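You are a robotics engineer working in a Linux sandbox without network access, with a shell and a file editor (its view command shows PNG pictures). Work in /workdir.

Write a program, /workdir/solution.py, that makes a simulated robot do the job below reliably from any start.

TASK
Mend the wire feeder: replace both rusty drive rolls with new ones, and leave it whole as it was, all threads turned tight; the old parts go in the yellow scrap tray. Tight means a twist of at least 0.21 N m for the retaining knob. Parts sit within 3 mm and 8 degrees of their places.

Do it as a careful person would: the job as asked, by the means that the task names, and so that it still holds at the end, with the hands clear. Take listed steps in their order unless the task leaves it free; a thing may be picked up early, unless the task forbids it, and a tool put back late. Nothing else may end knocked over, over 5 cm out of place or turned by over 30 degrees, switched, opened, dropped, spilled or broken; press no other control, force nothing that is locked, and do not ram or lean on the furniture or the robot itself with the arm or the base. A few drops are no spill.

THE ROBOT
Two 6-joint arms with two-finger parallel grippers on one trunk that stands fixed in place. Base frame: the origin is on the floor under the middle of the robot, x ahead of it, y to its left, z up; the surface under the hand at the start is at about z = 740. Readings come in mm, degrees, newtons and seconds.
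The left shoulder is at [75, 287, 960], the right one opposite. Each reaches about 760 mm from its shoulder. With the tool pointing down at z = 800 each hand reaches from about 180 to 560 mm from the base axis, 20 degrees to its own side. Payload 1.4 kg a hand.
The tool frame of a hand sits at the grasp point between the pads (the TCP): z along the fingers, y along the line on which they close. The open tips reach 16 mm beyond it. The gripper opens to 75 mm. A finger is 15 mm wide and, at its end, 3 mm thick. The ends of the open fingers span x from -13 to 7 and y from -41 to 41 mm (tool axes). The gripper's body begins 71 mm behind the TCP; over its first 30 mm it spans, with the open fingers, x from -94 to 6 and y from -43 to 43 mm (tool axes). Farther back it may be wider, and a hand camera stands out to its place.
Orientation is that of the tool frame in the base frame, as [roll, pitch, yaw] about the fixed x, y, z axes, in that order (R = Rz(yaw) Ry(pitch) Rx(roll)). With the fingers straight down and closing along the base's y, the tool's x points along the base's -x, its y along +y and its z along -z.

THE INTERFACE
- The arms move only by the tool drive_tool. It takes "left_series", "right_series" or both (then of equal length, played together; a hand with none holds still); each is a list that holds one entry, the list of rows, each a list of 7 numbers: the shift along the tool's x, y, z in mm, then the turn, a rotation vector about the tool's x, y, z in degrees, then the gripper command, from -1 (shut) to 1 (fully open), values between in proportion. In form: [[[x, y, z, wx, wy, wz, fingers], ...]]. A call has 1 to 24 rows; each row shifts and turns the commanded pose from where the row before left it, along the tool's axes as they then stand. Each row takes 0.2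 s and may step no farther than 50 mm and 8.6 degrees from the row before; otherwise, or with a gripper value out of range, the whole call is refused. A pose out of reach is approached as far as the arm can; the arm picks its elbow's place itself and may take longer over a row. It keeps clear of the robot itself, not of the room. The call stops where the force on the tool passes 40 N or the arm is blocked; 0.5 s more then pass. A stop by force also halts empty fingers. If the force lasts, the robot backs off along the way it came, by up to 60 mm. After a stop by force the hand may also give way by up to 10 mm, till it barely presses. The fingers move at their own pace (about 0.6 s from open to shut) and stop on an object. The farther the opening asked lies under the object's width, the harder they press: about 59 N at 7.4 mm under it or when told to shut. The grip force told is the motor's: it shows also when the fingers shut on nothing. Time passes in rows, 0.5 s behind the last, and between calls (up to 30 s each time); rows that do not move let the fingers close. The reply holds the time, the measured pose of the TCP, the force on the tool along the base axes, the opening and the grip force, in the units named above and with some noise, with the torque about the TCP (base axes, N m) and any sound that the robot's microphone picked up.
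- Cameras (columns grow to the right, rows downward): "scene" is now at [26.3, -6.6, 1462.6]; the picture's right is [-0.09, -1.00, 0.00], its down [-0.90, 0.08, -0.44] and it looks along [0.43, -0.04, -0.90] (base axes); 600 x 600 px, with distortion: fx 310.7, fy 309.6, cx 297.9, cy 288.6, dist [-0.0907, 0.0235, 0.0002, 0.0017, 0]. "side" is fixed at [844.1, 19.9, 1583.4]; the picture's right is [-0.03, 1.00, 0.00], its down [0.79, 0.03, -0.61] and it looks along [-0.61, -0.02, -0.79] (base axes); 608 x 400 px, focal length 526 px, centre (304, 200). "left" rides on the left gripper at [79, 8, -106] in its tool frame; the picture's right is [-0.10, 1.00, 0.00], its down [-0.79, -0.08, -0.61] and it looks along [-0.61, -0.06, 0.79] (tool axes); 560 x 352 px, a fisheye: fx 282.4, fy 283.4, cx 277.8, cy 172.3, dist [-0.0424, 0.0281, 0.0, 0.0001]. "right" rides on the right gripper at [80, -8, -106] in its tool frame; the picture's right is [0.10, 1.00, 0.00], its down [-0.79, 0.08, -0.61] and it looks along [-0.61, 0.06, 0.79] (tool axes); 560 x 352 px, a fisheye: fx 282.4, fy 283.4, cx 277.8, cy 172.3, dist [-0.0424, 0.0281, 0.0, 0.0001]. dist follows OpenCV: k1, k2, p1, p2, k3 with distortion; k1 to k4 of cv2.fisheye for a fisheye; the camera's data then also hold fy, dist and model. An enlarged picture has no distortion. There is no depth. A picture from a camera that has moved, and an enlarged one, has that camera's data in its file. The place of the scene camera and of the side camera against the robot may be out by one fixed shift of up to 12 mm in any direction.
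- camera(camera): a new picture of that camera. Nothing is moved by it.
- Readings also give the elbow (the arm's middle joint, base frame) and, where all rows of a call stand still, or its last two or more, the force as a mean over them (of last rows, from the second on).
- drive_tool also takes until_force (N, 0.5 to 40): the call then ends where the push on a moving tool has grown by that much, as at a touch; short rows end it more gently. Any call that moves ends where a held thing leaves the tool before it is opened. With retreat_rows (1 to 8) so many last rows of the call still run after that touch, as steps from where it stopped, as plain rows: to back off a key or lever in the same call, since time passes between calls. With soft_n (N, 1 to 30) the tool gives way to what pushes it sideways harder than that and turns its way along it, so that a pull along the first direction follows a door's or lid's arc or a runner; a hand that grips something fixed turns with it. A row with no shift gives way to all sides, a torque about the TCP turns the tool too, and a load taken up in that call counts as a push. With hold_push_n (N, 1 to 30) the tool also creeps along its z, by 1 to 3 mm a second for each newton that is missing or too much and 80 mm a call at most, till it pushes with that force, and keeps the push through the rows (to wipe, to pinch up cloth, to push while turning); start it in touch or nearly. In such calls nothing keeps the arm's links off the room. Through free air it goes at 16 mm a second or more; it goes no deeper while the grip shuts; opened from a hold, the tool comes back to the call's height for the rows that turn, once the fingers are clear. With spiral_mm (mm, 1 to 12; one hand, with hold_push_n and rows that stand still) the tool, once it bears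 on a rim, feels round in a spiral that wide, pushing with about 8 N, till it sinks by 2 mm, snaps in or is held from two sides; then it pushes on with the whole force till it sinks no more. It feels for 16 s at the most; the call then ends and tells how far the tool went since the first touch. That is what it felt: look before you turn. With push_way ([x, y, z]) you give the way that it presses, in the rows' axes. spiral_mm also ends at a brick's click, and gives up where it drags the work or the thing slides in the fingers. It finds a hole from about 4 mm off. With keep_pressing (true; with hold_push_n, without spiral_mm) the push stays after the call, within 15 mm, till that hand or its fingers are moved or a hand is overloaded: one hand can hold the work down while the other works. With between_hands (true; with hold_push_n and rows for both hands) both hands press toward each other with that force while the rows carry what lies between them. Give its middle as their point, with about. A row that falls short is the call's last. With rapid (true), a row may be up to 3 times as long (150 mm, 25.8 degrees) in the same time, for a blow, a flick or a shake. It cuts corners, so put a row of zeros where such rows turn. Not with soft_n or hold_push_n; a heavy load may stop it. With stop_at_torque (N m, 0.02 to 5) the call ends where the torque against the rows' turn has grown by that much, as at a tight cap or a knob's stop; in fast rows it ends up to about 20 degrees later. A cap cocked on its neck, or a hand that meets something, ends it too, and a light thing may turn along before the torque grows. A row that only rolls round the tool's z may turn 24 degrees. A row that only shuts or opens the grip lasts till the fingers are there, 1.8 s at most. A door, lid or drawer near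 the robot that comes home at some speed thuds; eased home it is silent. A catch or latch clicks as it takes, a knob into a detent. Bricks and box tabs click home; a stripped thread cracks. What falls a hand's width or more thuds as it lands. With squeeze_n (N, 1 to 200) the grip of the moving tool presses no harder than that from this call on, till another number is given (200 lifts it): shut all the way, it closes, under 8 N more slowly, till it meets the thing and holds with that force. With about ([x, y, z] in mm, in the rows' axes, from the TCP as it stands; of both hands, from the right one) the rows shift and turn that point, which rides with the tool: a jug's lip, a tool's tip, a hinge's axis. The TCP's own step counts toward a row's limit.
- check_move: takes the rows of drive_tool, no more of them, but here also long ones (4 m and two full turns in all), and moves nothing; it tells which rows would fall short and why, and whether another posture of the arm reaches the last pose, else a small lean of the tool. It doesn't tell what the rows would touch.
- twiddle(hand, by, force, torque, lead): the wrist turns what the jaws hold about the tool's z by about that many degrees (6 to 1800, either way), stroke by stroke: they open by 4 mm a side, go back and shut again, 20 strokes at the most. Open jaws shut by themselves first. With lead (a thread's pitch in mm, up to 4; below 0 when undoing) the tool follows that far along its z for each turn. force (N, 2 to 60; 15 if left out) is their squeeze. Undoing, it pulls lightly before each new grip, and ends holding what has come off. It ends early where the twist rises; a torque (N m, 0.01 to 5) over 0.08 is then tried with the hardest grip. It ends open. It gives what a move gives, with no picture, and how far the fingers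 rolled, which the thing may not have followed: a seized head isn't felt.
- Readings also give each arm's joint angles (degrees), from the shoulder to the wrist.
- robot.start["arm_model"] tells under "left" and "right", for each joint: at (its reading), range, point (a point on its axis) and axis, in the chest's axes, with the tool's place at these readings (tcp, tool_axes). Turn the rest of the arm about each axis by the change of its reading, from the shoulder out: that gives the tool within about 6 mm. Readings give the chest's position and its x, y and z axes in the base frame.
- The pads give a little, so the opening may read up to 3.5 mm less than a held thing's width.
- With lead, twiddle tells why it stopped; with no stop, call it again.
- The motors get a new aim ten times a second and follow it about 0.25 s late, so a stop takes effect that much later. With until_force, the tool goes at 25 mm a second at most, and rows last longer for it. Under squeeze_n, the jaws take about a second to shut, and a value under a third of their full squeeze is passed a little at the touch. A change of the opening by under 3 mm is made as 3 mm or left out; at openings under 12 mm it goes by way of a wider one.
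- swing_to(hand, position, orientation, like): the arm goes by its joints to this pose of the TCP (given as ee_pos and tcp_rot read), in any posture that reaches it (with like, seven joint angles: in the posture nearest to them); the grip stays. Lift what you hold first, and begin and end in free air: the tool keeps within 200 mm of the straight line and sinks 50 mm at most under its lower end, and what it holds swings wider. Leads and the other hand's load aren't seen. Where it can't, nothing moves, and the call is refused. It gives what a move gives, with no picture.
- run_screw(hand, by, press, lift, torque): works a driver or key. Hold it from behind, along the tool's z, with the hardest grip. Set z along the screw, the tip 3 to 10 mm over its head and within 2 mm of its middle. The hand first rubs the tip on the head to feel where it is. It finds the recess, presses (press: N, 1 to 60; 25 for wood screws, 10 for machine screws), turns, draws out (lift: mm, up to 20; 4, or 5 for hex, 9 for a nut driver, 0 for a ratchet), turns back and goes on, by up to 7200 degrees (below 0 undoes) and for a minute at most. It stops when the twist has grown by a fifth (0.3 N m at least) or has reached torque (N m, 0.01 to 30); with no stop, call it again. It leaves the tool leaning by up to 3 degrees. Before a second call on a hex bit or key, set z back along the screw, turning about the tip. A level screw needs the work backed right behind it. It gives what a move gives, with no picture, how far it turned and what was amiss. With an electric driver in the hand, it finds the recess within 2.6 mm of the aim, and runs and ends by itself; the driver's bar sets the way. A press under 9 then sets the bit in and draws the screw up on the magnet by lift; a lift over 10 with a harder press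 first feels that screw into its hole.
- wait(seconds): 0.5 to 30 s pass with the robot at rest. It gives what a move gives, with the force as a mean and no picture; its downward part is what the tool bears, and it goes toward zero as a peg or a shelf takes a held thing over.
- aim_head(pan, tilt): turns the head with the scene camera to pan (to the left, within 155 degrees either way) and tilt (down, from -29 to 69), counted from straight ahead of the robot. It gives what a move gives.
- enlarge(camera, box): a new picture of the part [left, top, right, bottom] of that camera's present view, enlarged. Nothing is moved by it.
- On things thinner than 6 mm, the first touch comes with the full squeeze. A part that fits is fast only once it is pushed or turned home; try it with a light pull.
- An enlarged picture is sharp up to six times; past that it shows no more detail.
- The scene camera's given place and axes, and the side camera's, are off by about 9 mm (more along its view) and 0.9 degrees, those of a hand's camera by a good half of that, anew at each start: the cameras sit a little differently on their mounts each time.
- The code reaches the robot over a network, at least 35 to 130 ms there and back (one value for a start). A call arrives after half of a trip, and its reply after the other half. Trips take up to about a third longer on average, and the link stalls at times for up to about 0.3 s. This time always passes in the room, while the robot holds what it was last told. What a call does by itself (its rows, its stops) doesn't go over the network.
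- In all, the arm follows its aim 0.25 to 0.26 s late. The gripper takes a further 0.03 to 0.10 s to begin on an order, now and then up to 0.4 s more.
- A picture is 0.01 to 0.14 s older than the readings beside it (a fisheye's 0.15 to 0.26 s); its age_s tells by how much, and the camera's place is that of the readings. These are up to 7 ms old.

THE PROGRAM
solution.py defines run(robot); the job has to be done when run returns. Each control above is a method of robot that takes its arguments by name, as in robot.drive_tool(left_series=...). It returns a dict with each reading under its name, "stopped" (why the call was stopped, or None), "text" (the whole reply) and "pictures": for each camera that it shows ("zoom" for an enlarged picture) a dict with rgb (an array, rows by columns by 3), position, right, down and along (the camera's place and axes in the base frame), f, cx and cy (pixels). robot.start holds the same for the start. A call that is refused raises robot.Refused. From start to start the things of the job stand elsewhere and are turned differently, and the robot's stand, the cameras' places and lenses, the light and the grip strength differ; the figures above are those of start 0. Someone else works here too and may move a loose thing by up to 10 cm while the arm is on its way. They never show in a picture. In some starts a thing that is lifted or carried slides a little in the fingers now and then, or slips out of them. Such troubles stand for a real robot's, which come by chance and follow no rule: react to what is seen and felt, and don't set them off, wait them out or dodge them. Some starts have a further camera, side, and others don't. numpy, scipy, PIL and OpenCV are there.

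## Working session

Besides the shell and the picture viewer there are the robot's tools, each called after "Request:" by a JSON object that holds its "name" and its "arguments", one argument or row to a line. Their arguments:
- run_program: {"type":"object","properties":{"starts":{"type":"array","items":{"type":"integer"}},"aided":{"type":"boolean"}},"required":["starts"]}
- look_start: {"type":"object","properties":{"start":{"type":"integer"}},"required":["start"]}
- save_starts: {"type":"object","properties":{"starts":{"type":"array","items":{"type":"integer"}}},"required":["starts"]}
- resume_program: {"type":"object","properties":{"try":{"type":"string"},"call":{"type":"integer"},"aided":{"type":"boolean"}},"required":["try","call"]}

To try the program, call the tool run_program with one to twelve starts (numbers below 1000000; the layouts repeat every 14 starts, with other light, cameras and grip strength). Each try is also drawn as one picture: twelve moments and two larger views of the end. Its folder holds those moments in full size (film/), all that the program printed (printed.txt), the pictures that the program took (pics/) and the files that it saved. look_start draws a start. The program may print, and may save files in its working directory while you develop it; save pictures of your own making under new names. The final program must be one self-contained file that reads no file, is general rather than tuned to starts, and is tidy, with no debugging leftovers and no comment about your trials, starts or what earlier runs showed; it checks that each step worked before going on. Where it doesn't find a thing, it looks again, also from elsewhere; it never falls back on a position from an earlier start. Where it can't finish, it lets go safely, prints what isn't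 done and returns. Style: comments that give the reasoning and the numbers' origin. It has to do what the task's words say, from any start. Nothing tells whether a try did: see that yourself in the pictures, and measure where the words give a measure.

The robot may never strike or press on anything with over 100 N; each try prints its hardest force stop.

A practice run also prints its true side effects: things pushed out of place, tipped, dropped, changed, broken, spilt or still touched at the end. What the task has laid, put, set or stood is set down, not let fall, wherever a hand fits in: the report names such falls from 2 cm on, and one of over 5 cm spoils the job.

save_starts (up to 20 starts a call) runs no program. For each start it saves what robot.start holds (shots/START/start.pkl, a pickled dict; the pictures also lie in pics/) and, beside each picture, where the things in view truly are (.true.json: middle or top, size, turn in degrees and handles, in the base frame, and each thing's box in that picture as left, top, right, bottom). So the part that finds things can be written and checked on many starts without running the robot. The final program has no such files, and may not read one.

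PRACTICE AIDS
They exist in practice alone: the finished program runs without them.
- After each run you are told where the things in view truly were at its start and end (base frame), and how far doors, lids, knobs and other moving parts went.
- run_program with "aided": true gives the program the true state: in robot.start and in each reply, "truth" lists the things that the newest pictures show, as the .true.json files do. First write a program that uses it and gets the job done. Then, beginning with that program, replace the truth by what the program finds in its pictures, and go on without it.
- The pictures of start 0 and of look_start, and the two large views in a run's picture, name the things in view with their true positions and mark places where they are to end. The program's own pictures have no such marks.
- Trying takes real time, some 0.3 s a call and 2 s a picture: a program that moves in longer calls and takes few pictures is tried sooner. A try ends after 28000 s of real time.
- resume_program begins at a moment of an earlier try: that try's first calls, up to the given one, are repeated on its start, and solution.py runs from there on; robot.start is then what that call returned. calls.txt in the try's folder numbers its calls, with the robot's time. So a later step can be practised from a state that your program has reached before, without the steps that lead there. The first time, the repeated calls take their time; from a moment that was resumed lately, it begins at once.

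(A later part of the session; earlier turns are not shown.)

```bash
cd /workdir/runs/009_start9; cut -c1-210 printed.txt | head -80
```

```text
mount left [ 0.21  2.32  2.12  0.2  -0.21  0.04] 0.9409282700421941
   fix  426 0.81 [ 0.12 -1.58  1.38 -0.41 -1.42 -4.16]
   fix  359 0.79 [-1.69 -0.87  0.19  0.08 -0.19 -0.24]
0 [  1.32   1.2  843.25] [ -2.1   -1.16 842.02] w 28.7 22.8 [ 0.3 -1.1 -3.4] [ 0.1  -0.02 -0.01] [ 2.11  1.14  4.94  0.09 -0.33  0.88] 
1 [  0.19   1.76 839.64] [ -2.19  -0.32 839.75] w 28.7 21.6 [-1.3  1.1 -0.2] [-0.12 -0.09 -0.08] [ 2.21  0.34  7.71 -0.27 -0.14  0.47] ([345.0, 134.0, 836.0], 177.0, 0)
2 [  0.23   2.58 838.43] [ -3.02  -1.03 838.42] w 28.7 22.1 [-2.2 -0.3 -2.9] [-0.13 -0.14 -0.04] [ 3.02  1.04  9.48 -0.11 -0.41  0.65] 
3 [ -0.93   2.59 837.59] [ -3.55  -1.65 838.31] w 28.5 22.5 [-0.4  0.1 -4.9] [-0.09  0.07 -0.04] [ 3.52  1.64 10.04  0.11 -0.47  0.57] ([345.0, 134.0, 837.0], 84.0, 0)
4 [ -1.33   3.1  837.87] [ -3.49  -1.45 838.14] w 28.3 22.2 [-0.1  0.1 -0.9] [ 0.09  0.2  -0.02] [ 3.52  1.44 10.71  0.01 -0.13  0.7 ] 
5 [ -2.1    4.24 836.85] [ -4.34  -1.97 838.7 ] w 28.1 22.4 [ 1.   0.1 -1.2] [ 0.12  0.16 -0.05] [ 4.32  1.94 10.58  0.24 -0.46  0.78] ([345.0, 134.0, 838.0], -10.0, 0)
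6 [ -1.4    3.28 839.02] [ -3.29  -1.15 839.63] w 27.9 20.9 [-0.3 -0.6 -2.8] [ 0.14  0.17 -0.08] [ 3.32  1.14 10.15  0.08 -0.19  0.7 ] 
7 [ -2.95   3.31 837.97] [ -3.69  -1.36 838.52] w 27.7 22.1 [-0.2 -1.9 -2.6] [ 0.07  0.1  -0.03] [ 3.72  1.33 11.72  0.16 -0.26  0.8 ] ([345.0, 134.0, 839.0], -104.0, 0)
8 [ -3.35   3.31 837.26] [ -2.92  -0.67 838.17] w 27.4 21.2 [ 0.2 -1.6 -0.4] [ 0.1   0.08 -0.04] [ 3.02  0.63 12.59  0.13  0.16  0.85] 
9 [ -2.58   4.32 837.29] [ -3.14  -1.48 838.66] w 27.0 20.5 [ 1.1 -2.5 -0.9] [ 0.25  0.13 -0.05] [ 3.23  1.43 12.56  0.2   0.1   0.95] ([345.0, 134.0, 840.0], 159.0, 0)
10 [ -1.47   4.   837.72] [ -4.08  -1.37 838.34] w 26.8 21.9 [ 1.5 -3.3 -0.5] [ 0.24  0.22 -0.08] [ 4.13  1.33 13.33  0.21 -0.04  0.73] 
11 [ -2.35   4.44 837.29] [ -4.98  -1.97 837.74] w 26.8 22.0 [ 0.1 -0.8 -4.3] [ 0.09  0.08 -0.03] [ 5.03  1.93 14.4   0.15 -0.12  1.02] ([345.0, 134.0, 841.0], 66.0, 0)
12 [ -4.17   5.4  836.92] [ -5.27  -2.53 837.61] w 27.0 22.5 [ 0.4 -3.1 -0.8] [ 0.2   0.33 -0.07] [ 5.33  2.43 14.96  0.78 -0.15  1.18] 
13 [ -3.45   5.36 838.88] [ -4.99  -2.31 839.12] w 27.0 21.4 [ 1.  -1.5 -4.9] [ 0.15  0.35 -0.07] [ 5.03  2.23 13.93  0.71 -0.08  0.88] ([345.0, 134.0, 841.0], -25.0, 0)
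14 [ -4.08   4.14 838.  ] [ -4.36  -1.81 838.95] w 26.8 21.6 [ 1.9 -2.6  0.2] [ 0.16  0.19 -0.07] [ 4.43  1.73 14.6   0.69  0.2   0.61] ([345.0, 134.0, 842.0], 110.0, 0)
15 [ -5.6    5.98 837.63] [ -5.38  -2.64 838.22] w 27.0 21.9 [-0.1 -0.9 -5.5] [ 0.11  0.15 -0.07] [ 5.44  2.53 15.77  0.92 -0.    0.91] ([345.0, 134.0, 842.0], -115.0, 0)
16 [ -4.85   6.3  837.64] [ -9.31   3.51 841.95] w 26.8 21.2 [-0.1 -0.7 -0.9] [-0.03 -0.01  0.  ] [ 9.34 -3.37 12.44 -0.22 -0.84  0.58] ([341.0, 141.0, 846.0], 20.0, 0)
  pull 853.2040365264221 [-0.4 -0.9 -0.9]
17 [ -5.26   5.75 840.2 ] [ -7.9    2.76 844.25] w 0.0 45.2 [-0.6 -0.8 -0.9] [-0.01  0.03 -0.02] [ 7.94 -2.67 10.61  0.13 -0.75  0.73] ([278.0, 258.0, 752.0], 166.0, 180)
  pull 852.8056074596828 [ 0.   1.2 -0.6]
18 [ -4.84   5.73 840.64] [ -8.58   4.4  843.36] w 0.0 32.4 [ 0.8  0.  -1.2] [ 0.04 -0.03 -0.03] [ 8.64 -4.27 11.98 -0.09 -0.69  0.42] ([278.0, 258.0, 752.0], 166.0, 180)
19 [ -4.42   5.64 840.75] [ -8.06   3.98 843.38] w 0.0 30.8 [ 1.  -1.1 -0.2] [ 0.04 -0.02 -0.06] [ 8.14 -3.87 12.45 -0.03 -0.48  0.55] ([278.0, 258.0, 752.0], 166.0, 180)
20 [ -6.64   6.17 839.31] [ -8.36   5.01 843.86] w 0.0 44.9 [-0.7  0.6 -0.8] [ 0.01 -0.03 -0.01] [ 8.44 -4.88 12.42 -0.09 -0.69  0.52] ([278.0, 258.0, 752.0], 166.0, 180)
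  pull 852.8434174203885 [ 0.2 -0.1 -1. ]
21 [ -5.21   6.83 840.06] [-10.87   4.93 842.06] w 0.0 29.9 [-0.1  0.2 -1. ] [-0.02  0.    0.02] [10.94 -4.78 14.69 -0.16 -0.63  0.52] ([278.0, 258.0, 752.0], 166.0, 180)
22 [ -4.37   5.94 840.89] [ -8.44   5.   843.19] w 0.0 44.9 [ 0.1  0.8 -1.2] [ 0.02 -0.02 -0.01] [ 8.55 -4.88 14.05 -0.04 -0.34  0.27] ([278.0, 258.0, 752.0], 166.0, 180)
23 [ -7.04   6.78 840.1 ] [ -9.14   4.39 842.78] w 0.0 44.5 [ 0.3  0.8 -0.7] [-0.01  0.   -0.03] [ 9.25 -4.28 14.92  0.03 -0.41  0.57] ([278.0, 258.0, 752.0], 166.0, 180)
[([278.0, 258.0, 752.0], 166.0, 180), ([345.0, 66.0, 835.0], -90.0, 0)] [339.65 139.12 864.2 ]
   fix heldknob 352 0.52 [0.98 0.85 0.19 0.23 1.17 0.61]
abv      t=275.3 now [302.   181.72 817.46] cmd-read [ 5.77 -5.84  7.69 -0.08  0.38  0.23] F [-0.1  0.5  0. ] T [ 0.01  0.01 -0.01] w 41.2 0.1 
dn       t=276.5 now [302.89 181.4  814.96] cmd-read [ 8.48 -6.98  0.58 -0.48 -0.12  0.1 ] F [-2.7  1.5  9.5] T [-0.13  0.1  -0.03] w 41.2 0.1 
[([278.0, 258.0, 752.0], 166.0, 180), ([345.0, 66.0, 835.0], -90.0, 0)]
   fix stud 298 0.7 [-0.18  0.4  -0.8  -0.25 -1.72 -0.27]
   settle 7 [ 5.44 -4.05  4.66  0.14  0.07 -0.04]
roll     t=290.0 now [336.4  138.91 822.51] cmd-read [ 6.32 -2.16  2.16  0.93  0.35  0.02] F [-1.7  0.1  5.4] T [ 0.12 -0.05 -0.01] w 39.3 19.9 
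lift     t=291.2 now [336.4  139.12 823.01] cmd-read [ 7.53 -5.08 15.56 -0.07 -0.57 -0.07] F [ 0.5 -0.9 -2.7] T [ 0.03  0.05 -0.03] w 39.3 22.9 
lift     t=292.4 now [335.47 138.33 831.6 ] cmd-read [ 8.69 -4.58 18.29 -0.1  -0.81  0.05] F [ 0.6 -0.6 -0.7] T [-0.01  0.    0.  ] w 39.3 23.2 
lift     t=293.7 now [332.5  141.71 846.1 ] cmd-read [11.95 -6.98 18.72 -0.49 -1.64 -0.1 ] F [ 0.3 -0.6 -1. ] T [-0.02 -0.01  0.02] w 39.3 22.9 
lift     t=295.7 now [332.91 139.92 876.91] cmd-read [10.52 -5.92 17.99 -0.48 -1.54 -0.06] F [ 0.2  1.1 -1.4] T [ 0.02  0.01 -0.04] w 39.3 22.7 
[([342.0, 136.0, 870.0], -90.0, 1), ([345.0, 66.0, 817.0], -90.0, 0)] [335.82 138.69 866.78]
dn       t=300.5 now [286.55 304.54 754.88] cmd-read [11.48 -5.32 -4.66 -0.17 -1.16  0.14] F [-4.2  0.3 27.8] T [ 0.04  0.1  -0.08] w 39.1 22.6 
   fix  317 0.68 [ 0.6  -0.17 -0.42  0.22  0.59 -0.12]
   fix  302 0.63 [-0.57  0.77  0.21  0.15  0.02  0.11]
0 [ -5.2    3.88 833.25] [ -2.21   0.75 835.57] w 28.9 22.3 [ 0.8 -0.3  0.1] [ 0.   -0.04 -0.02] [ 2.32 -0.83 11.49  0.96  0.85  0.23] 
1 [ -4.78   7.89 830.87] [ -6.64  -2.95 835.14] w 28.3 21.0 [ 0.1  0.1 -3. ] [ 0.04  0.08 -0.03] [ 6.62  2.77 12.26  2.02 -0.06  0.41] 
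2 [ -5.93   7.68 832.24] [ -5.91  -2.04 835.55] w 28.5 21.8 [-0.3 -1.3 -1.7] [ 0.18  0.14 -0.07] [ 5.92  1.87 12.33  1.94 -0.    0.52] 
3 [ -5.9    8.92 831.82] [ -6.73  -2.55 835.43] w 28.3 20.5 [-1.6 -1.4 -3.2] [-0.04  0.03 -0.06] [ 6.72  2.37 12.9   2.09 -0.13  0.51] 
4 [ -6.94   8.47 832.97] [ -5.68  -1.52 835.48] w 28.3 22.1 [ 0.5 -0.6 -2.6] [ 0.24  0.16 -0.09] [ 5.72  1.37 13.37  1.72  0.19  0.62] 
5 [ -7.16   8.88 833.32] [ -5.95  -1.87 835.39] w 27.7 21.3 [-0.3 -0.7 -3.4] [ 0.08  0.05 -0.1 ] [ 6.02  1.67 13.94  2.18  0.42  0.68] 
6 [ -7.42   9.51 832.92] [ -5.13  -1.23 835.9 ] w 27.0 21.7 [-0.3 -1.8 -2.9] [ 0.24  0.09 -0.06] [ 5.22  1.07 13.91  1.7   0.33  0.85] 
7 [ -6.77   8.57 833.44] [ -5.14  -0.42 835.9 ] w 27.0 22.2 [ 1.6 -1.3 -3.4] [ 0.36  0.36 -0.09] [ 5.22  0.27 14.38  1.76  0.4   0.59] 
8 [ -8.01   7.55 833.65] [ -4.92  -0.55 835.79] w 27.0 22.1 [ 0.3 -2.1 -2.9] [ 0.26  0.24 -0.08] [ 5.02  0.37 14.95  1.98  0.34  0.82] 
9 [ -7.7    8.02 834.3 ] [ -5.27  -1.17 835.95] w 27.0 22.3 [-0.3 -1.  -3.8] [ 0.03 -0.07 -0.08] [ 5.32  0.97 15.22  2.28  0.08  0.61] 
10 [ -6.78   9.34 833.86] [ -6.25  -1.8  836.14] w 26.8 22.6 [ 1.6 -2.6 -4.8] [ 0.23  0.17 -0.05] [ 6.32  1.57 15.49  2.49  0.02  0.94] 
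11 [ -7.36   9.23 834.71] [ -5.72  -1.82 837.16] w 27.0 22.0 [ 1.8 -3.9 -3.6] [ 0.3   0.4  -0.09] [ 5.82  1.57 14.96  2.54  0.22  1.11] 
12 [ -6.68   9.64 834.56] [ -6.45  -2.12 836.44] w 26.8 22.0 [ 0.1 -2.7 -4.7] [ 0.28  0.33 -0.12] [ 6.52  1.87 16.13  2.63  0.02  0.97] 
13 [ -6.74  10.66 834.85] [ -6.51  -1.91 836.91] w 26.8 22.3 [ 0.  -3.1 -3.9] [ 0.11  0.05 -0.08] [ 6.52  1.67 16.1   2.72 -0.17  0.54] 
14 [ -7.33  11.46 835.87] [ -7.69  -3.38 838.28] w 26.8 22.6 [ 1.5 -4.5 -4.3] [ 0.33  0.35 -0.11] [ 7.72  3.07 15.17  3.28 -0.3   1.12] 
15 [ -7.65   9.85 835.78] [ -6.88  -2.56 838.38] w 27.0 22.7 [ 2.6 -4.5 -3.3] [ 0.41  0.54 -0.08] [ 6.92  2.27 15.54  3.15 -0.3   0.99] 
16 [ -7.    12.25 836.81] [ -7.04  13.05 843.27] w 26.4 21.3 [-0.7  1.2 -1.2] [-0.01  0.02 -0.04] [  7.22 -12.93  11.21   0.23  -0.14   0.29] 
  pull 846.6361392810576 [-0.6  0.5 -1.2]
17 [ -6.63  11.66 837.45] [ -6.06  13.96 844.86] w 0.0 44.5 [-1.3  1.   0.6] [ 0.02  0.   -0.03] [  6.22 -13.83  10.08   0.37  -0.13  -0.18] 
  pull 848.4482962922544 [-0.5  1.2  0.8]
18 [ -6.73  12.26 838.14] [ -5.85  13.65 845.17] w 0.0 30.3 [-0.7  1.1  0.7] [ 0.03  0.   -0.01] [  6.02 -13.53  10.25   0.35   0.01  -0.14] 
  pull 848.5434370656124 [-1.   1.4 -0.1]
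19 [ -5.82  12.34 837.98] [ -5.19  14.34 845.48] w 0.0 4.8 [-0.5  1.6  0.5] [ 0.   -0.01 -0.01] [  5.42 -14.23  10.41   0.35   0.01   0.26] 
  pull 849.6643149412415 [-0.5  0.6 -0.5]
20 [-27.95  21.82 837.75] [ -5.39  14.75 845.87] w 0.0 38.4 [-0.6  2.1 -0.3] [ 0.    0.02 -0.03] [  5.62 -14.63  10.48   0.35   0.01   0.16] 
  pull 849.9403032082478 [-0.9  0.6  0. ]
21 [ -7.65  14.49 838.58] [ -4.39  15.15 845.78] w 0.0 0.1 [0.3 0.7 0.2] [-0.02  0.06  0.04] [  4.62 -15.03  11.05   0.35   0.01   0.06] 
  pull 850.5527758229946 [0.  1.1 0.3]
22 [-28.12  23.26 837.72] [ -5.17  15.15 846.49] w 0.0 44.7 [-1.2  0.4  0.1] [-0.03  0.    0.02] [  5.42 -15.03  10.82   0.34   0.14   0.19] 
  pull 850.6628807329346 [-1.8  2.   0.1]
23 [ -6.8   14.37 839.34] [ -5.8   16.67 846.35] w 0.0 41.1 [-0.8  0.1  0.5] [ 0.01 -0.01 -0.03] [  6.02 -16.53  11.39   0.37  -0.13  -0.08] 
  pull 851.1467216785924 [-0.4  0.8 -0.4]
[] [340.06  80.7  863.18]
   fix heldknob 294 0.55 [-0.71 -1.78 -0.09  0.06 -0.62 -0.19]
```

```bash
cd /workdir; ls -la . dev src runs; cat src/10_geometry.py; cat dev/v1.py
```

```text
.:
total 56
drwxr-xr-x  8 agent agent  4096 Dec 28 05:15 .
drwxr-xr-x 22 root  root   4096 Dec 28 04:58 ..
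drwxr-xr-x  2 agent agent  4096 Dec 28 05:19 dev
drwxr-xr-x  2 agent agent  4096 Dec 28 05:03 pics
drwxr-xr-x 18 agent agent  4096 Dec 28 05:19 runs
drwxr-xr-x 16 agent agent  4096 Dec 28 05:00 shots
-rw-r--r--  1 agent agent 20898 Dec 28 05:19 solution.py
drwxr-xr-x  2 agent agent  4096 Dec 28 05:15 src
drwxr-xr-x  3 agent agent  4096 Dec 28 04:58 start0

dev:
total 84
drwxr-xr-x 2 agent agent 4096 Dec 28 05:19 .
drwxr-xr-x 8 agent agent 4096 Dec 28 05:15 ..
-rw-r--r-- 1 agent agent 4091 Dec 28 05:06 ba0.py
-rw-r--r-- 1 agent agent 1653 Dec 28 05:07 ba1.py
-rw-r--r-- 1 agent agent 2183 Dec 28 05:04 base0.py
-rw-r--r-- 1 agent agent 1023 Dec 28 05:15 e1.py
-rw-r--r-- 1 agent agent 3221 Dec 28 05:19 e2.py
-rw-r--r-- 1 agent agent 1098 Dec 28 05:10 fing.py
-rw-r--r-- 1 agent agent 2682 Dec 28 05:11 fing2.py
-rw-r--r-- 1 agent agent  965 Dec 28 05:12 kin.py
-rw-r--r-- 1 agent agent  230 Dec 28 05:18 lib.py
-rwxr-xr-x 1 agent agent  118 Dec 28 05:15 mk1.sh
-rwxr-xr-x 1 agent agent  803 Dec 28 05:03 mont.py
-rw-r--r-- 1 agent agent  953 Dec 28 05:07 t1.py
-rw-r--r-- 1 agent agent 1131 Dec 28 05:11 t2.py
-rw-r--r-- 1 agent agent  329 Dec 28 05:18 t3.py
-rw-r--r-- 1 agent agent 8573 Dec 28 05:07 trk.py
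-rw-r--r-- 1 agent agent 8054 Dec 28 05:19 v1.py

runs:
total 72
drwxr-xr-x 18 agent agent 4096 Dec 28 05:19 .
drwxr-xr-x  8 agent agent 4096 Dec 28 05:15 ..
drwxr-xr-x  4 agent agent 4096 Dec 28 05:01 002_start9
drwxr-xr-x  4 agent agent 4096 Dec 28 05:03 003_start9
drwxr-xr-x  4 agent agent 4096 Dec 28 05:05 004_start0
drwxr-xr-x  4 agent agent 4096 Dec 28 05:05 004_start10
drwxr-xr-x  4 agent agent 4096 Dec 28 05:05 004_start7
drwxr-xr-x  4 agent agent 4096 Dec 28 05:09 005_start9
drwxr-xr-x  4 agent agent 4096 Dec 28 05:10 006_start20
drwxr-xr-x  4 agent agent 4096 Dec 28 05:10 006_start21
drwxr-xr-x  4 agent agent 4096 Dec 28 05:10 006_start22
drwxr-xr-x  4 agent agent 4096 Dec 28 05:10 006_start23
drwxr-xr-x  4 agent agent 4096 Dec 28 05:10 006_start24
drwxr-xr-x  4 agent agent 4096 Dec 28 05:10 006_start25
drwxr-xr-x  4 agent agent 4096 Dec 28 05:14 007_start30
drwxr-xr-x  4 agent agent 4096 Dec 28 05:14 007_start7
drwxr-xr-x  4 agent agent 4096 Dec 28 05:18 008_start9
drwxr-xr-x  4 agent agent 4096 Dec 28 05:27 009_start9

src:
total 12
drwxr-xr-x 2 agent agent 4096 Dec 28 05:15 .
drwxr-xr-x 8 agent agent 4096 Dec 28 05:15 ..
-rw-r--r-- 1 agent agent 2131 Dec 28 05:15 10_geometry.py
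import cv2
import numpy as np
from scipy.spatial.transform import Rotation

inv = np.linalg.inv
norm = np.linalg.norm


class GiveUp(Exception):
    """A step could not be done, in spite of its retries."""


# ---------------------------------------------------------------- geometry
# Poses are 4 x 4 matrices; lengths are in mm and angles in degrees.

def rot(vector):
    return Rotation.from_rotvec(np.radians(vector)).as_matrix()


def rotvec(R):
    return np.degrees(Rotation.from_matrix(R).as_rotvec())


def pose(R=np.eye(3), p=(0, 0, 0)):
    T = np.eye(4)
    T[:3, :3], T[:3, 3] = R, p
    return T


def shift(x=0.0, y=0.0, z=0.0):
    return pose(p=(x, y, z))


def spin(angle):
    return pose(rot((0, 0, angle)))


def apply(T, points):
    return np.asarray(points, float) @ T[:3, :3].T + T[:3, 3]


def gap(A, B):
    """The shift and the turn, in base axes, that take pose A to pose B."""
    return np.r_[B[:3, 3] - A[:3, 3], rotvec(B[:3, :3] @ A[:3, :3].T)]


def nudged(T, step):
    """The inverse of gap: T, shifted and turned about its own origin."""
    return pose(rot(step[3:]) @ T[:3, :3], T[:3, 3] + step[:3])


def wrap(angle, period=360.0):
    return (angle + period / 2) % period - period / 2


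def heading(T):
    return np.degrees(np.arctan2(T[1, 0], T[0, 0]))


def lean(T):
    """The angle between a pose's z axis and the vertical."""
    return np.degrees(np.arccos(np.clip(T[2, 2], -1, 1)))


def aim(yaw, tilt):
    """A tool orientation. At (0, 0) the fingers point down and the hand's camera
    is on the robot's side; tilt swings the tips away from the camera's side
    about the closing axis, so the pads stay upright."""
    return pose(rot((0, 0, yaw)) @ rot((0, -tilt, 0)) @ np.diag([-1.0, 1, -1]))


def circle(x, y, radius, n=48, phase=0.0):
    a = np.radians(phase) + np.arange(n) * 2 * np.pi / n
    return np.c_[x + radius * np.cos(a), y + radius * np.sin(a)]


def rect(x0, x1, y0, y1):
    y0, y1 = sorted((y0, y1))
    return np.array([[x0, y0], [x1, y0], [x1, y1], [x0, y1]], float)


def raised(outline, z):
    return np.c_[outline, np.full(len(outline), float(z))]


import pickle
np.set_printoptions(precision=2,suppress=True,linewidth=200)
class View:
    def __init__(s,pic):
        s.rgb=np.asarray(pic['rgb']); s.f=pic['f']; s.c=np.array([pic['cx'],pic['cy']])-0.5
        U,_,Vt=np.linalg.svd(np.array([pic['right'],pic['down'],pic['along']],float).T)
        s.T=pose(U@Vt,pic['position']); im=cv2.GaussianBlur(s.rgb.astype(np.float32),(0,0),0.8)
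        s.ch=[im[...,1],im[...,0]-im[...,1],im[...,0]]; s.h,s.w=im.shape[:2]
    def px(s,Q): return s.c+s.f*Q[...,:2]/np.maximum(Q[...,2:],1)
def raw_px(lens,Q):
    Q=np.asarray(Q,float).reshape(-1,3)
    K=np.array([[lens['f'],0,lens['cx']],[0,lens.get('fy',lens['f']),lens['cy']],[0,0,1]]); z=np.zeros(3)
    if lens.get('model')=='fisheye': return cv2.fisheye.projectPoints(Q[None],z,z,K,np.array(lens['dist'],float))[0].reshape(-1,2)
    return cv2.projectPoints(Q,z,z,K,np.array(lens.get('dist',[0]*5),float))[0].reshape(-1,2)
LOG=[]
def zoom(robot,cam,Q,size):
    lens=robot.start['pictures'][cam]; h,w=lens['rgb'].shape[:2]
    u=np.clip(raw_px(lens,Q)[0],[size/2,size/4],[w-size/2,h-size/4]); hs=np.array([size/2,size/4])
    r=robot.enlarge(camera=cam,box=[int(round(x)) for x in (*(u-hs),*(u+hs))])
    v=View(r['pictures']['zoom']); v.truth=r.get('truth'); v.pic=r['pictures']['zoom']
    return v
FN=np.array([[-47.66, 1.96, -32.0], [-17.89, -0.04, 0.83], [-5.44, 0.0, 14.88], [4.74, 0.0, 14.82], [5.59, 2.57, 15.47], [5.66, 7.49, -12.58],[5.6,20.68,-44]])+[.3,0,.5]
def fsamples(w):
    P=[];D=[]
    for g in (1,-1):
        for a,n in enumerate((16,10,6,2,16,16)):
            t=(np.arange(n)+.5)/n*.8+.1
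            p=FN[a]+t[:,None]*(FN[a+1]-FN[a]); d=np.tile(FN[a+1]-FN[a],(n,1))
            p[:,1]=g*(p[:,1]+w/2); d[:,1]*=g
            P.append(p); D.append(-g*d/np.linalg.norm(d,axis=1)[:,None])
    return np.vstack(P),np.vstack(D)
class Kin:
    use=[0,1,3,4,5,6]
    def __init__(s,start,side):
        m=start['arm_model'][side]; use=s.use; c=np.array(start['chest position'])
        s.q0=np.array(m['at'])[use]; s.lim=np.array(m['range'])[use]; s.pt=np.array(m['point'])[use]+c; s.ax=np.array(m['axis'])[use]
        s.ax/=np.linalg.norm(s.ax,axis=1)[:,None]
        U,_,Vt=np.linalg.svd(np.array(m['tool_axes']).T); s.T0=pose(U@Vt,np.array(m['tcp'])+c)
    def fk(s,q):
        T=np.eye(4); J=[]
        for R,a,p in zip(rot(s.ax*(q-s.q0)[:,None]),s.ax,s.pt):
            J.append((T[:3,:3]@a,apply(T,p))); T=T@pose(R,p-R@p)
        T=T@s.T0; A=np.array([j[0] for j in J]); Pt=np.array([j[1] for j in J])
        return T,np.c_[np.cross(A,T[:3,3]-Pt)*np.pi/180,A].T
    def ik(s,T,q):
        q=np.array(q,float)
        for i in range(30):
            F,J=s.fk(q); e=gap(F,T)
            if abs(e).max()<1e-3: break
            q+=np.clip(np.linalg.solve(J.T@J+1e-4*np.eye(6),J.T@e),-15,15)
        return q
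BAND=np.array([.22,.65,.35,.2,.28,.28])
class Hand:
    def __init__(s,robot,side):
        s.robot=robot; s.side=side; s.kin=Kin(robot.start,side); s.err=np.zeros(9); s.cov=np.diag([1.,1,1,2,2,2,8,8,5])**2
        s.local=np.zeros(6); s.take(robot.start); s.cmd=s.read.copy(); s.g=1.0
        s.mount=inv(s.read)@View(robot.start['pictures'][side]).T
    def take(s,r):
        k=s.side; s.r=r
        s.read=pose(Rotation.from_euler('xyz',r[k+'_tcp_rot'],degrees=True).as_matrix(),r[k+'_ee_pos'])
        s.q=s.kin.ik(s.read,np.array(r[k+'_joint angles'])[Kin.use]); s.F=np.array(r[k+'_ft_force']); s.tq=np.array(r[k+'_ft_torque']); s.w=r[k+'_width']; s.gf=r[k+'_grasp_force']
    def model(s,q): return shift(*s.err[6:])@s.kin.fk(q+s.err[:6])[0]
    @property
    def now(s): return nudged(s.model(s.q),s.local)
    def joints(s,T): return s.kin.ik(shift(*-s.err[6:])@nudged(T,-s.local),s.q+s.err[:6])-s.err[:6]
    def learn(s,T):
        s.cov+=np.diag([.05]*6+[.3]*3)**2
        H=np.c_[s.kin.fk(s.q+s.err[:6])[1],np.eye(6)[:,:3]]
        K=s.cov@H.T@inv(H@s.cov@H.T+np.diag([.8]*3+[.25]*3)**2)
        s.err+=K@gap(s.model(s.q),T); s.cov-=K@H@s.cov; s.local=gap(s.model(s.q),T)
    def play(s,way,**kw):
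        rows=[]; T=s.cmd
        for W,g in way:
            D=inv(T)@W; rows.append([*map(float,D[:3,3]),*map(float,rotvec(D[:3,:3])),float(g)]); T=W
        for i in range(0,len(rows),24):
            r=s.robot.drive_tool(**{s.side+'_series':[rows[i:i+24]]},**kw); s.take(r)
            if r['stopped']: print('STOP',r['stopped']); break
        s.cmd=T; s.g=g
        return r
    def line(s,A,B,step=30,turn=7):
        d=gap(A,B); n=max(1,int(np.ceil(max(norm(d[:3])/step,norm(d[3:])/turn))))
        return [nudged(A,d*(i+1)/n) for i in range(n)]
    def move(s,T,g=None,step=30,turn=7,rest=0,lead=True,**kw):
        q=s.joints(T); 
        if lead: q=q+BAND*np.clip((q-s.q)/.3,-1,1)
        g=s.g if g is None else g; way=s.line(s.cmd,s.kin.fk(q)[0],step,turn)
        return s.play([(W,g) for W in way+way[-1:]*rest],**kw)
    def grip(s,w,n=1,**kw): return s.play([(s.cmd,np.clip(w/37.5-1,-1,1))]*n,**kw)
    def settle(s,T,tol=.6,ztol=1.,n=8):
        push=np.zeros(6)
        for i in range(n):
            e=gap(s.now,T)
            if norm(e[:2])<tol and abs(e[2])<ztol and norm(e[3:])<1: break
            dq=s.joints(T)-s.q; sg=np.sign(dq)*(abs(dq)>.06); q0=s.q
            push=np.where(push*sg>0,push,0)
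            s.play([(s.kin.fk(s.q+dq+sg*BAND*.85+push)[0],s.g)])
            push=np.where(abs(s.q-q0)<.05,push+sg*.1,0)
        e=gap(s.now,T); print('   settle',i,e); return e
    def show(s,tag=''):
        print(f'{tag:8s} t={s.r["time"]:.1f} now',s.now[:3,3],'cmd-read',gap(s.read,s.cmd),'F',s.F,'T',s.tq,'w',s.w,s.gf,s.r['stopped'] or '')
    def view(s,point=(0,0,-5),size=260,tag=''):
        v=zoom(s.robot,s.side,apply(inv(s.mount),point),size); v.M=inv(s.mount)
        LOG.append(dict(tag=tag,side=s.side,pic=v.pic,now=s.now,mount=s.mount,w=s.w,q=s.q,truth=v.truth)); return v
    def calibrate(s):
        vs=[]
        for w in (68,36):
            s.grip(w,3); vs.append((zoom(s.robot,s.side,[0,.14,1],200),s.w))
        M0=inv(s.mount); x=np.zeros(6); PR=np.array([4,4,7,.35,.35,.35]); Mof=lambda x:pose(rot(x[3:]),x[:3])@M0
        for R in [45,40,30,20,15,10,8,6,4,3,2,2]:
            sig=max(R/2.5,.6); H=np.diag(1/PR**2); b=-x/PR**2; rs=[]
            for v,w in vs:
                P,D=fsamples(w); u,n=normals(v,Mof(x),P,D); k=(u>4).all(1)&(u<555).all(1); P,u,n=P[k],u[k],n[k]
                r,st=search(v,u,n,np.zeros(len(u),int),np.ones(len(u)),R)
                J=np.array([((v.px(apply(Mof(x+.01*e),P))-u)*n).sum(1)/.01 for e in np.eye(6)]).T
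                W=(st>0)/(1+(r/sig)**2)**2/sig**2; H=H+J.T@(W[:,None]*J); b=b+J.T@(W*r); rs.append((abs(r)<1)&(st>0))
            x+=np.linalg.solve(H,b)
        s.mount=inv(Mof(x)); print('mount',s.side,x,np.concatenate(rs).mean())
    def fix(s,Tf,parts,hulls=(),wide=False,tag='',size=280,point=(20,0,30)):
        v=s.view(point,size,tag); T=v.M@inv(s.now)@Tf; H=[apply(v.M,h) for h in [*fingers(s.w),*hulls]]
        if wide: T=coarse(v,T,parts,H)
        T,m,r,good=track(v,T,parts,H,(14,10,7,5,3,2,2) if wide else (8,6,4,3,2,2)); new=Tf@inv(T)@v.M
        print('   fix',tag,len(r),good.mean().round(2),gap(s.now,new)); s.learn(new); LOG[-1].update(now=s.now,Tf=Tf); return v
def things(t,name):
    t=t['truth'] if 'truth' in t else t; t=t['things'] if isinstance(t,dict) else t
    return [o for o in t if o['name']==name]
def tr(t,name): return [(o['centre'],o['yaw'],o['tilt']) for o in things(t,name)]
def dump(): pickle.dump(LOG,open('log.pkl','wb'))
app=apply; Rv=rot; rv=rotvec
M={'pF': -52.94, 'pB': 94.95, 'py': 105.04, 'pz': 796.86, 'pz0': 790.68, 'pinx': -20.84, 'pr0': 16.26, 'pr1': 17.92, 'pw0': 0.6, 'pw1': 0.3, 'pph': 1.77, 'gz0': 798.23, 'gz1': 804.94, 'gr0': 21.63, 'gr1': 24.12, 'gw0': 0.5, 'gw1': 0.18, 'gphL': 9.16, 'gphR': 8.89, 'cx0': 15.12, 'cx1': 26.15, 'cy': 3.81, 'cz': 820.55, 'sx0': 15.31, 'sx1': 26.22, 'sy0': 83.55, 'sy1': 100.96, 'vx': 49.02, 'vy': 88.16, 'vr': 5.04, 'vz': 811.95, 'vz0': 809.82, 'ix': 77.5, 'iy': 51.3, 'iz': 821.6, 'rr': 20.0, 'rz': 823.0, 'hr': 4.35, 'kz': 847.0}
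```

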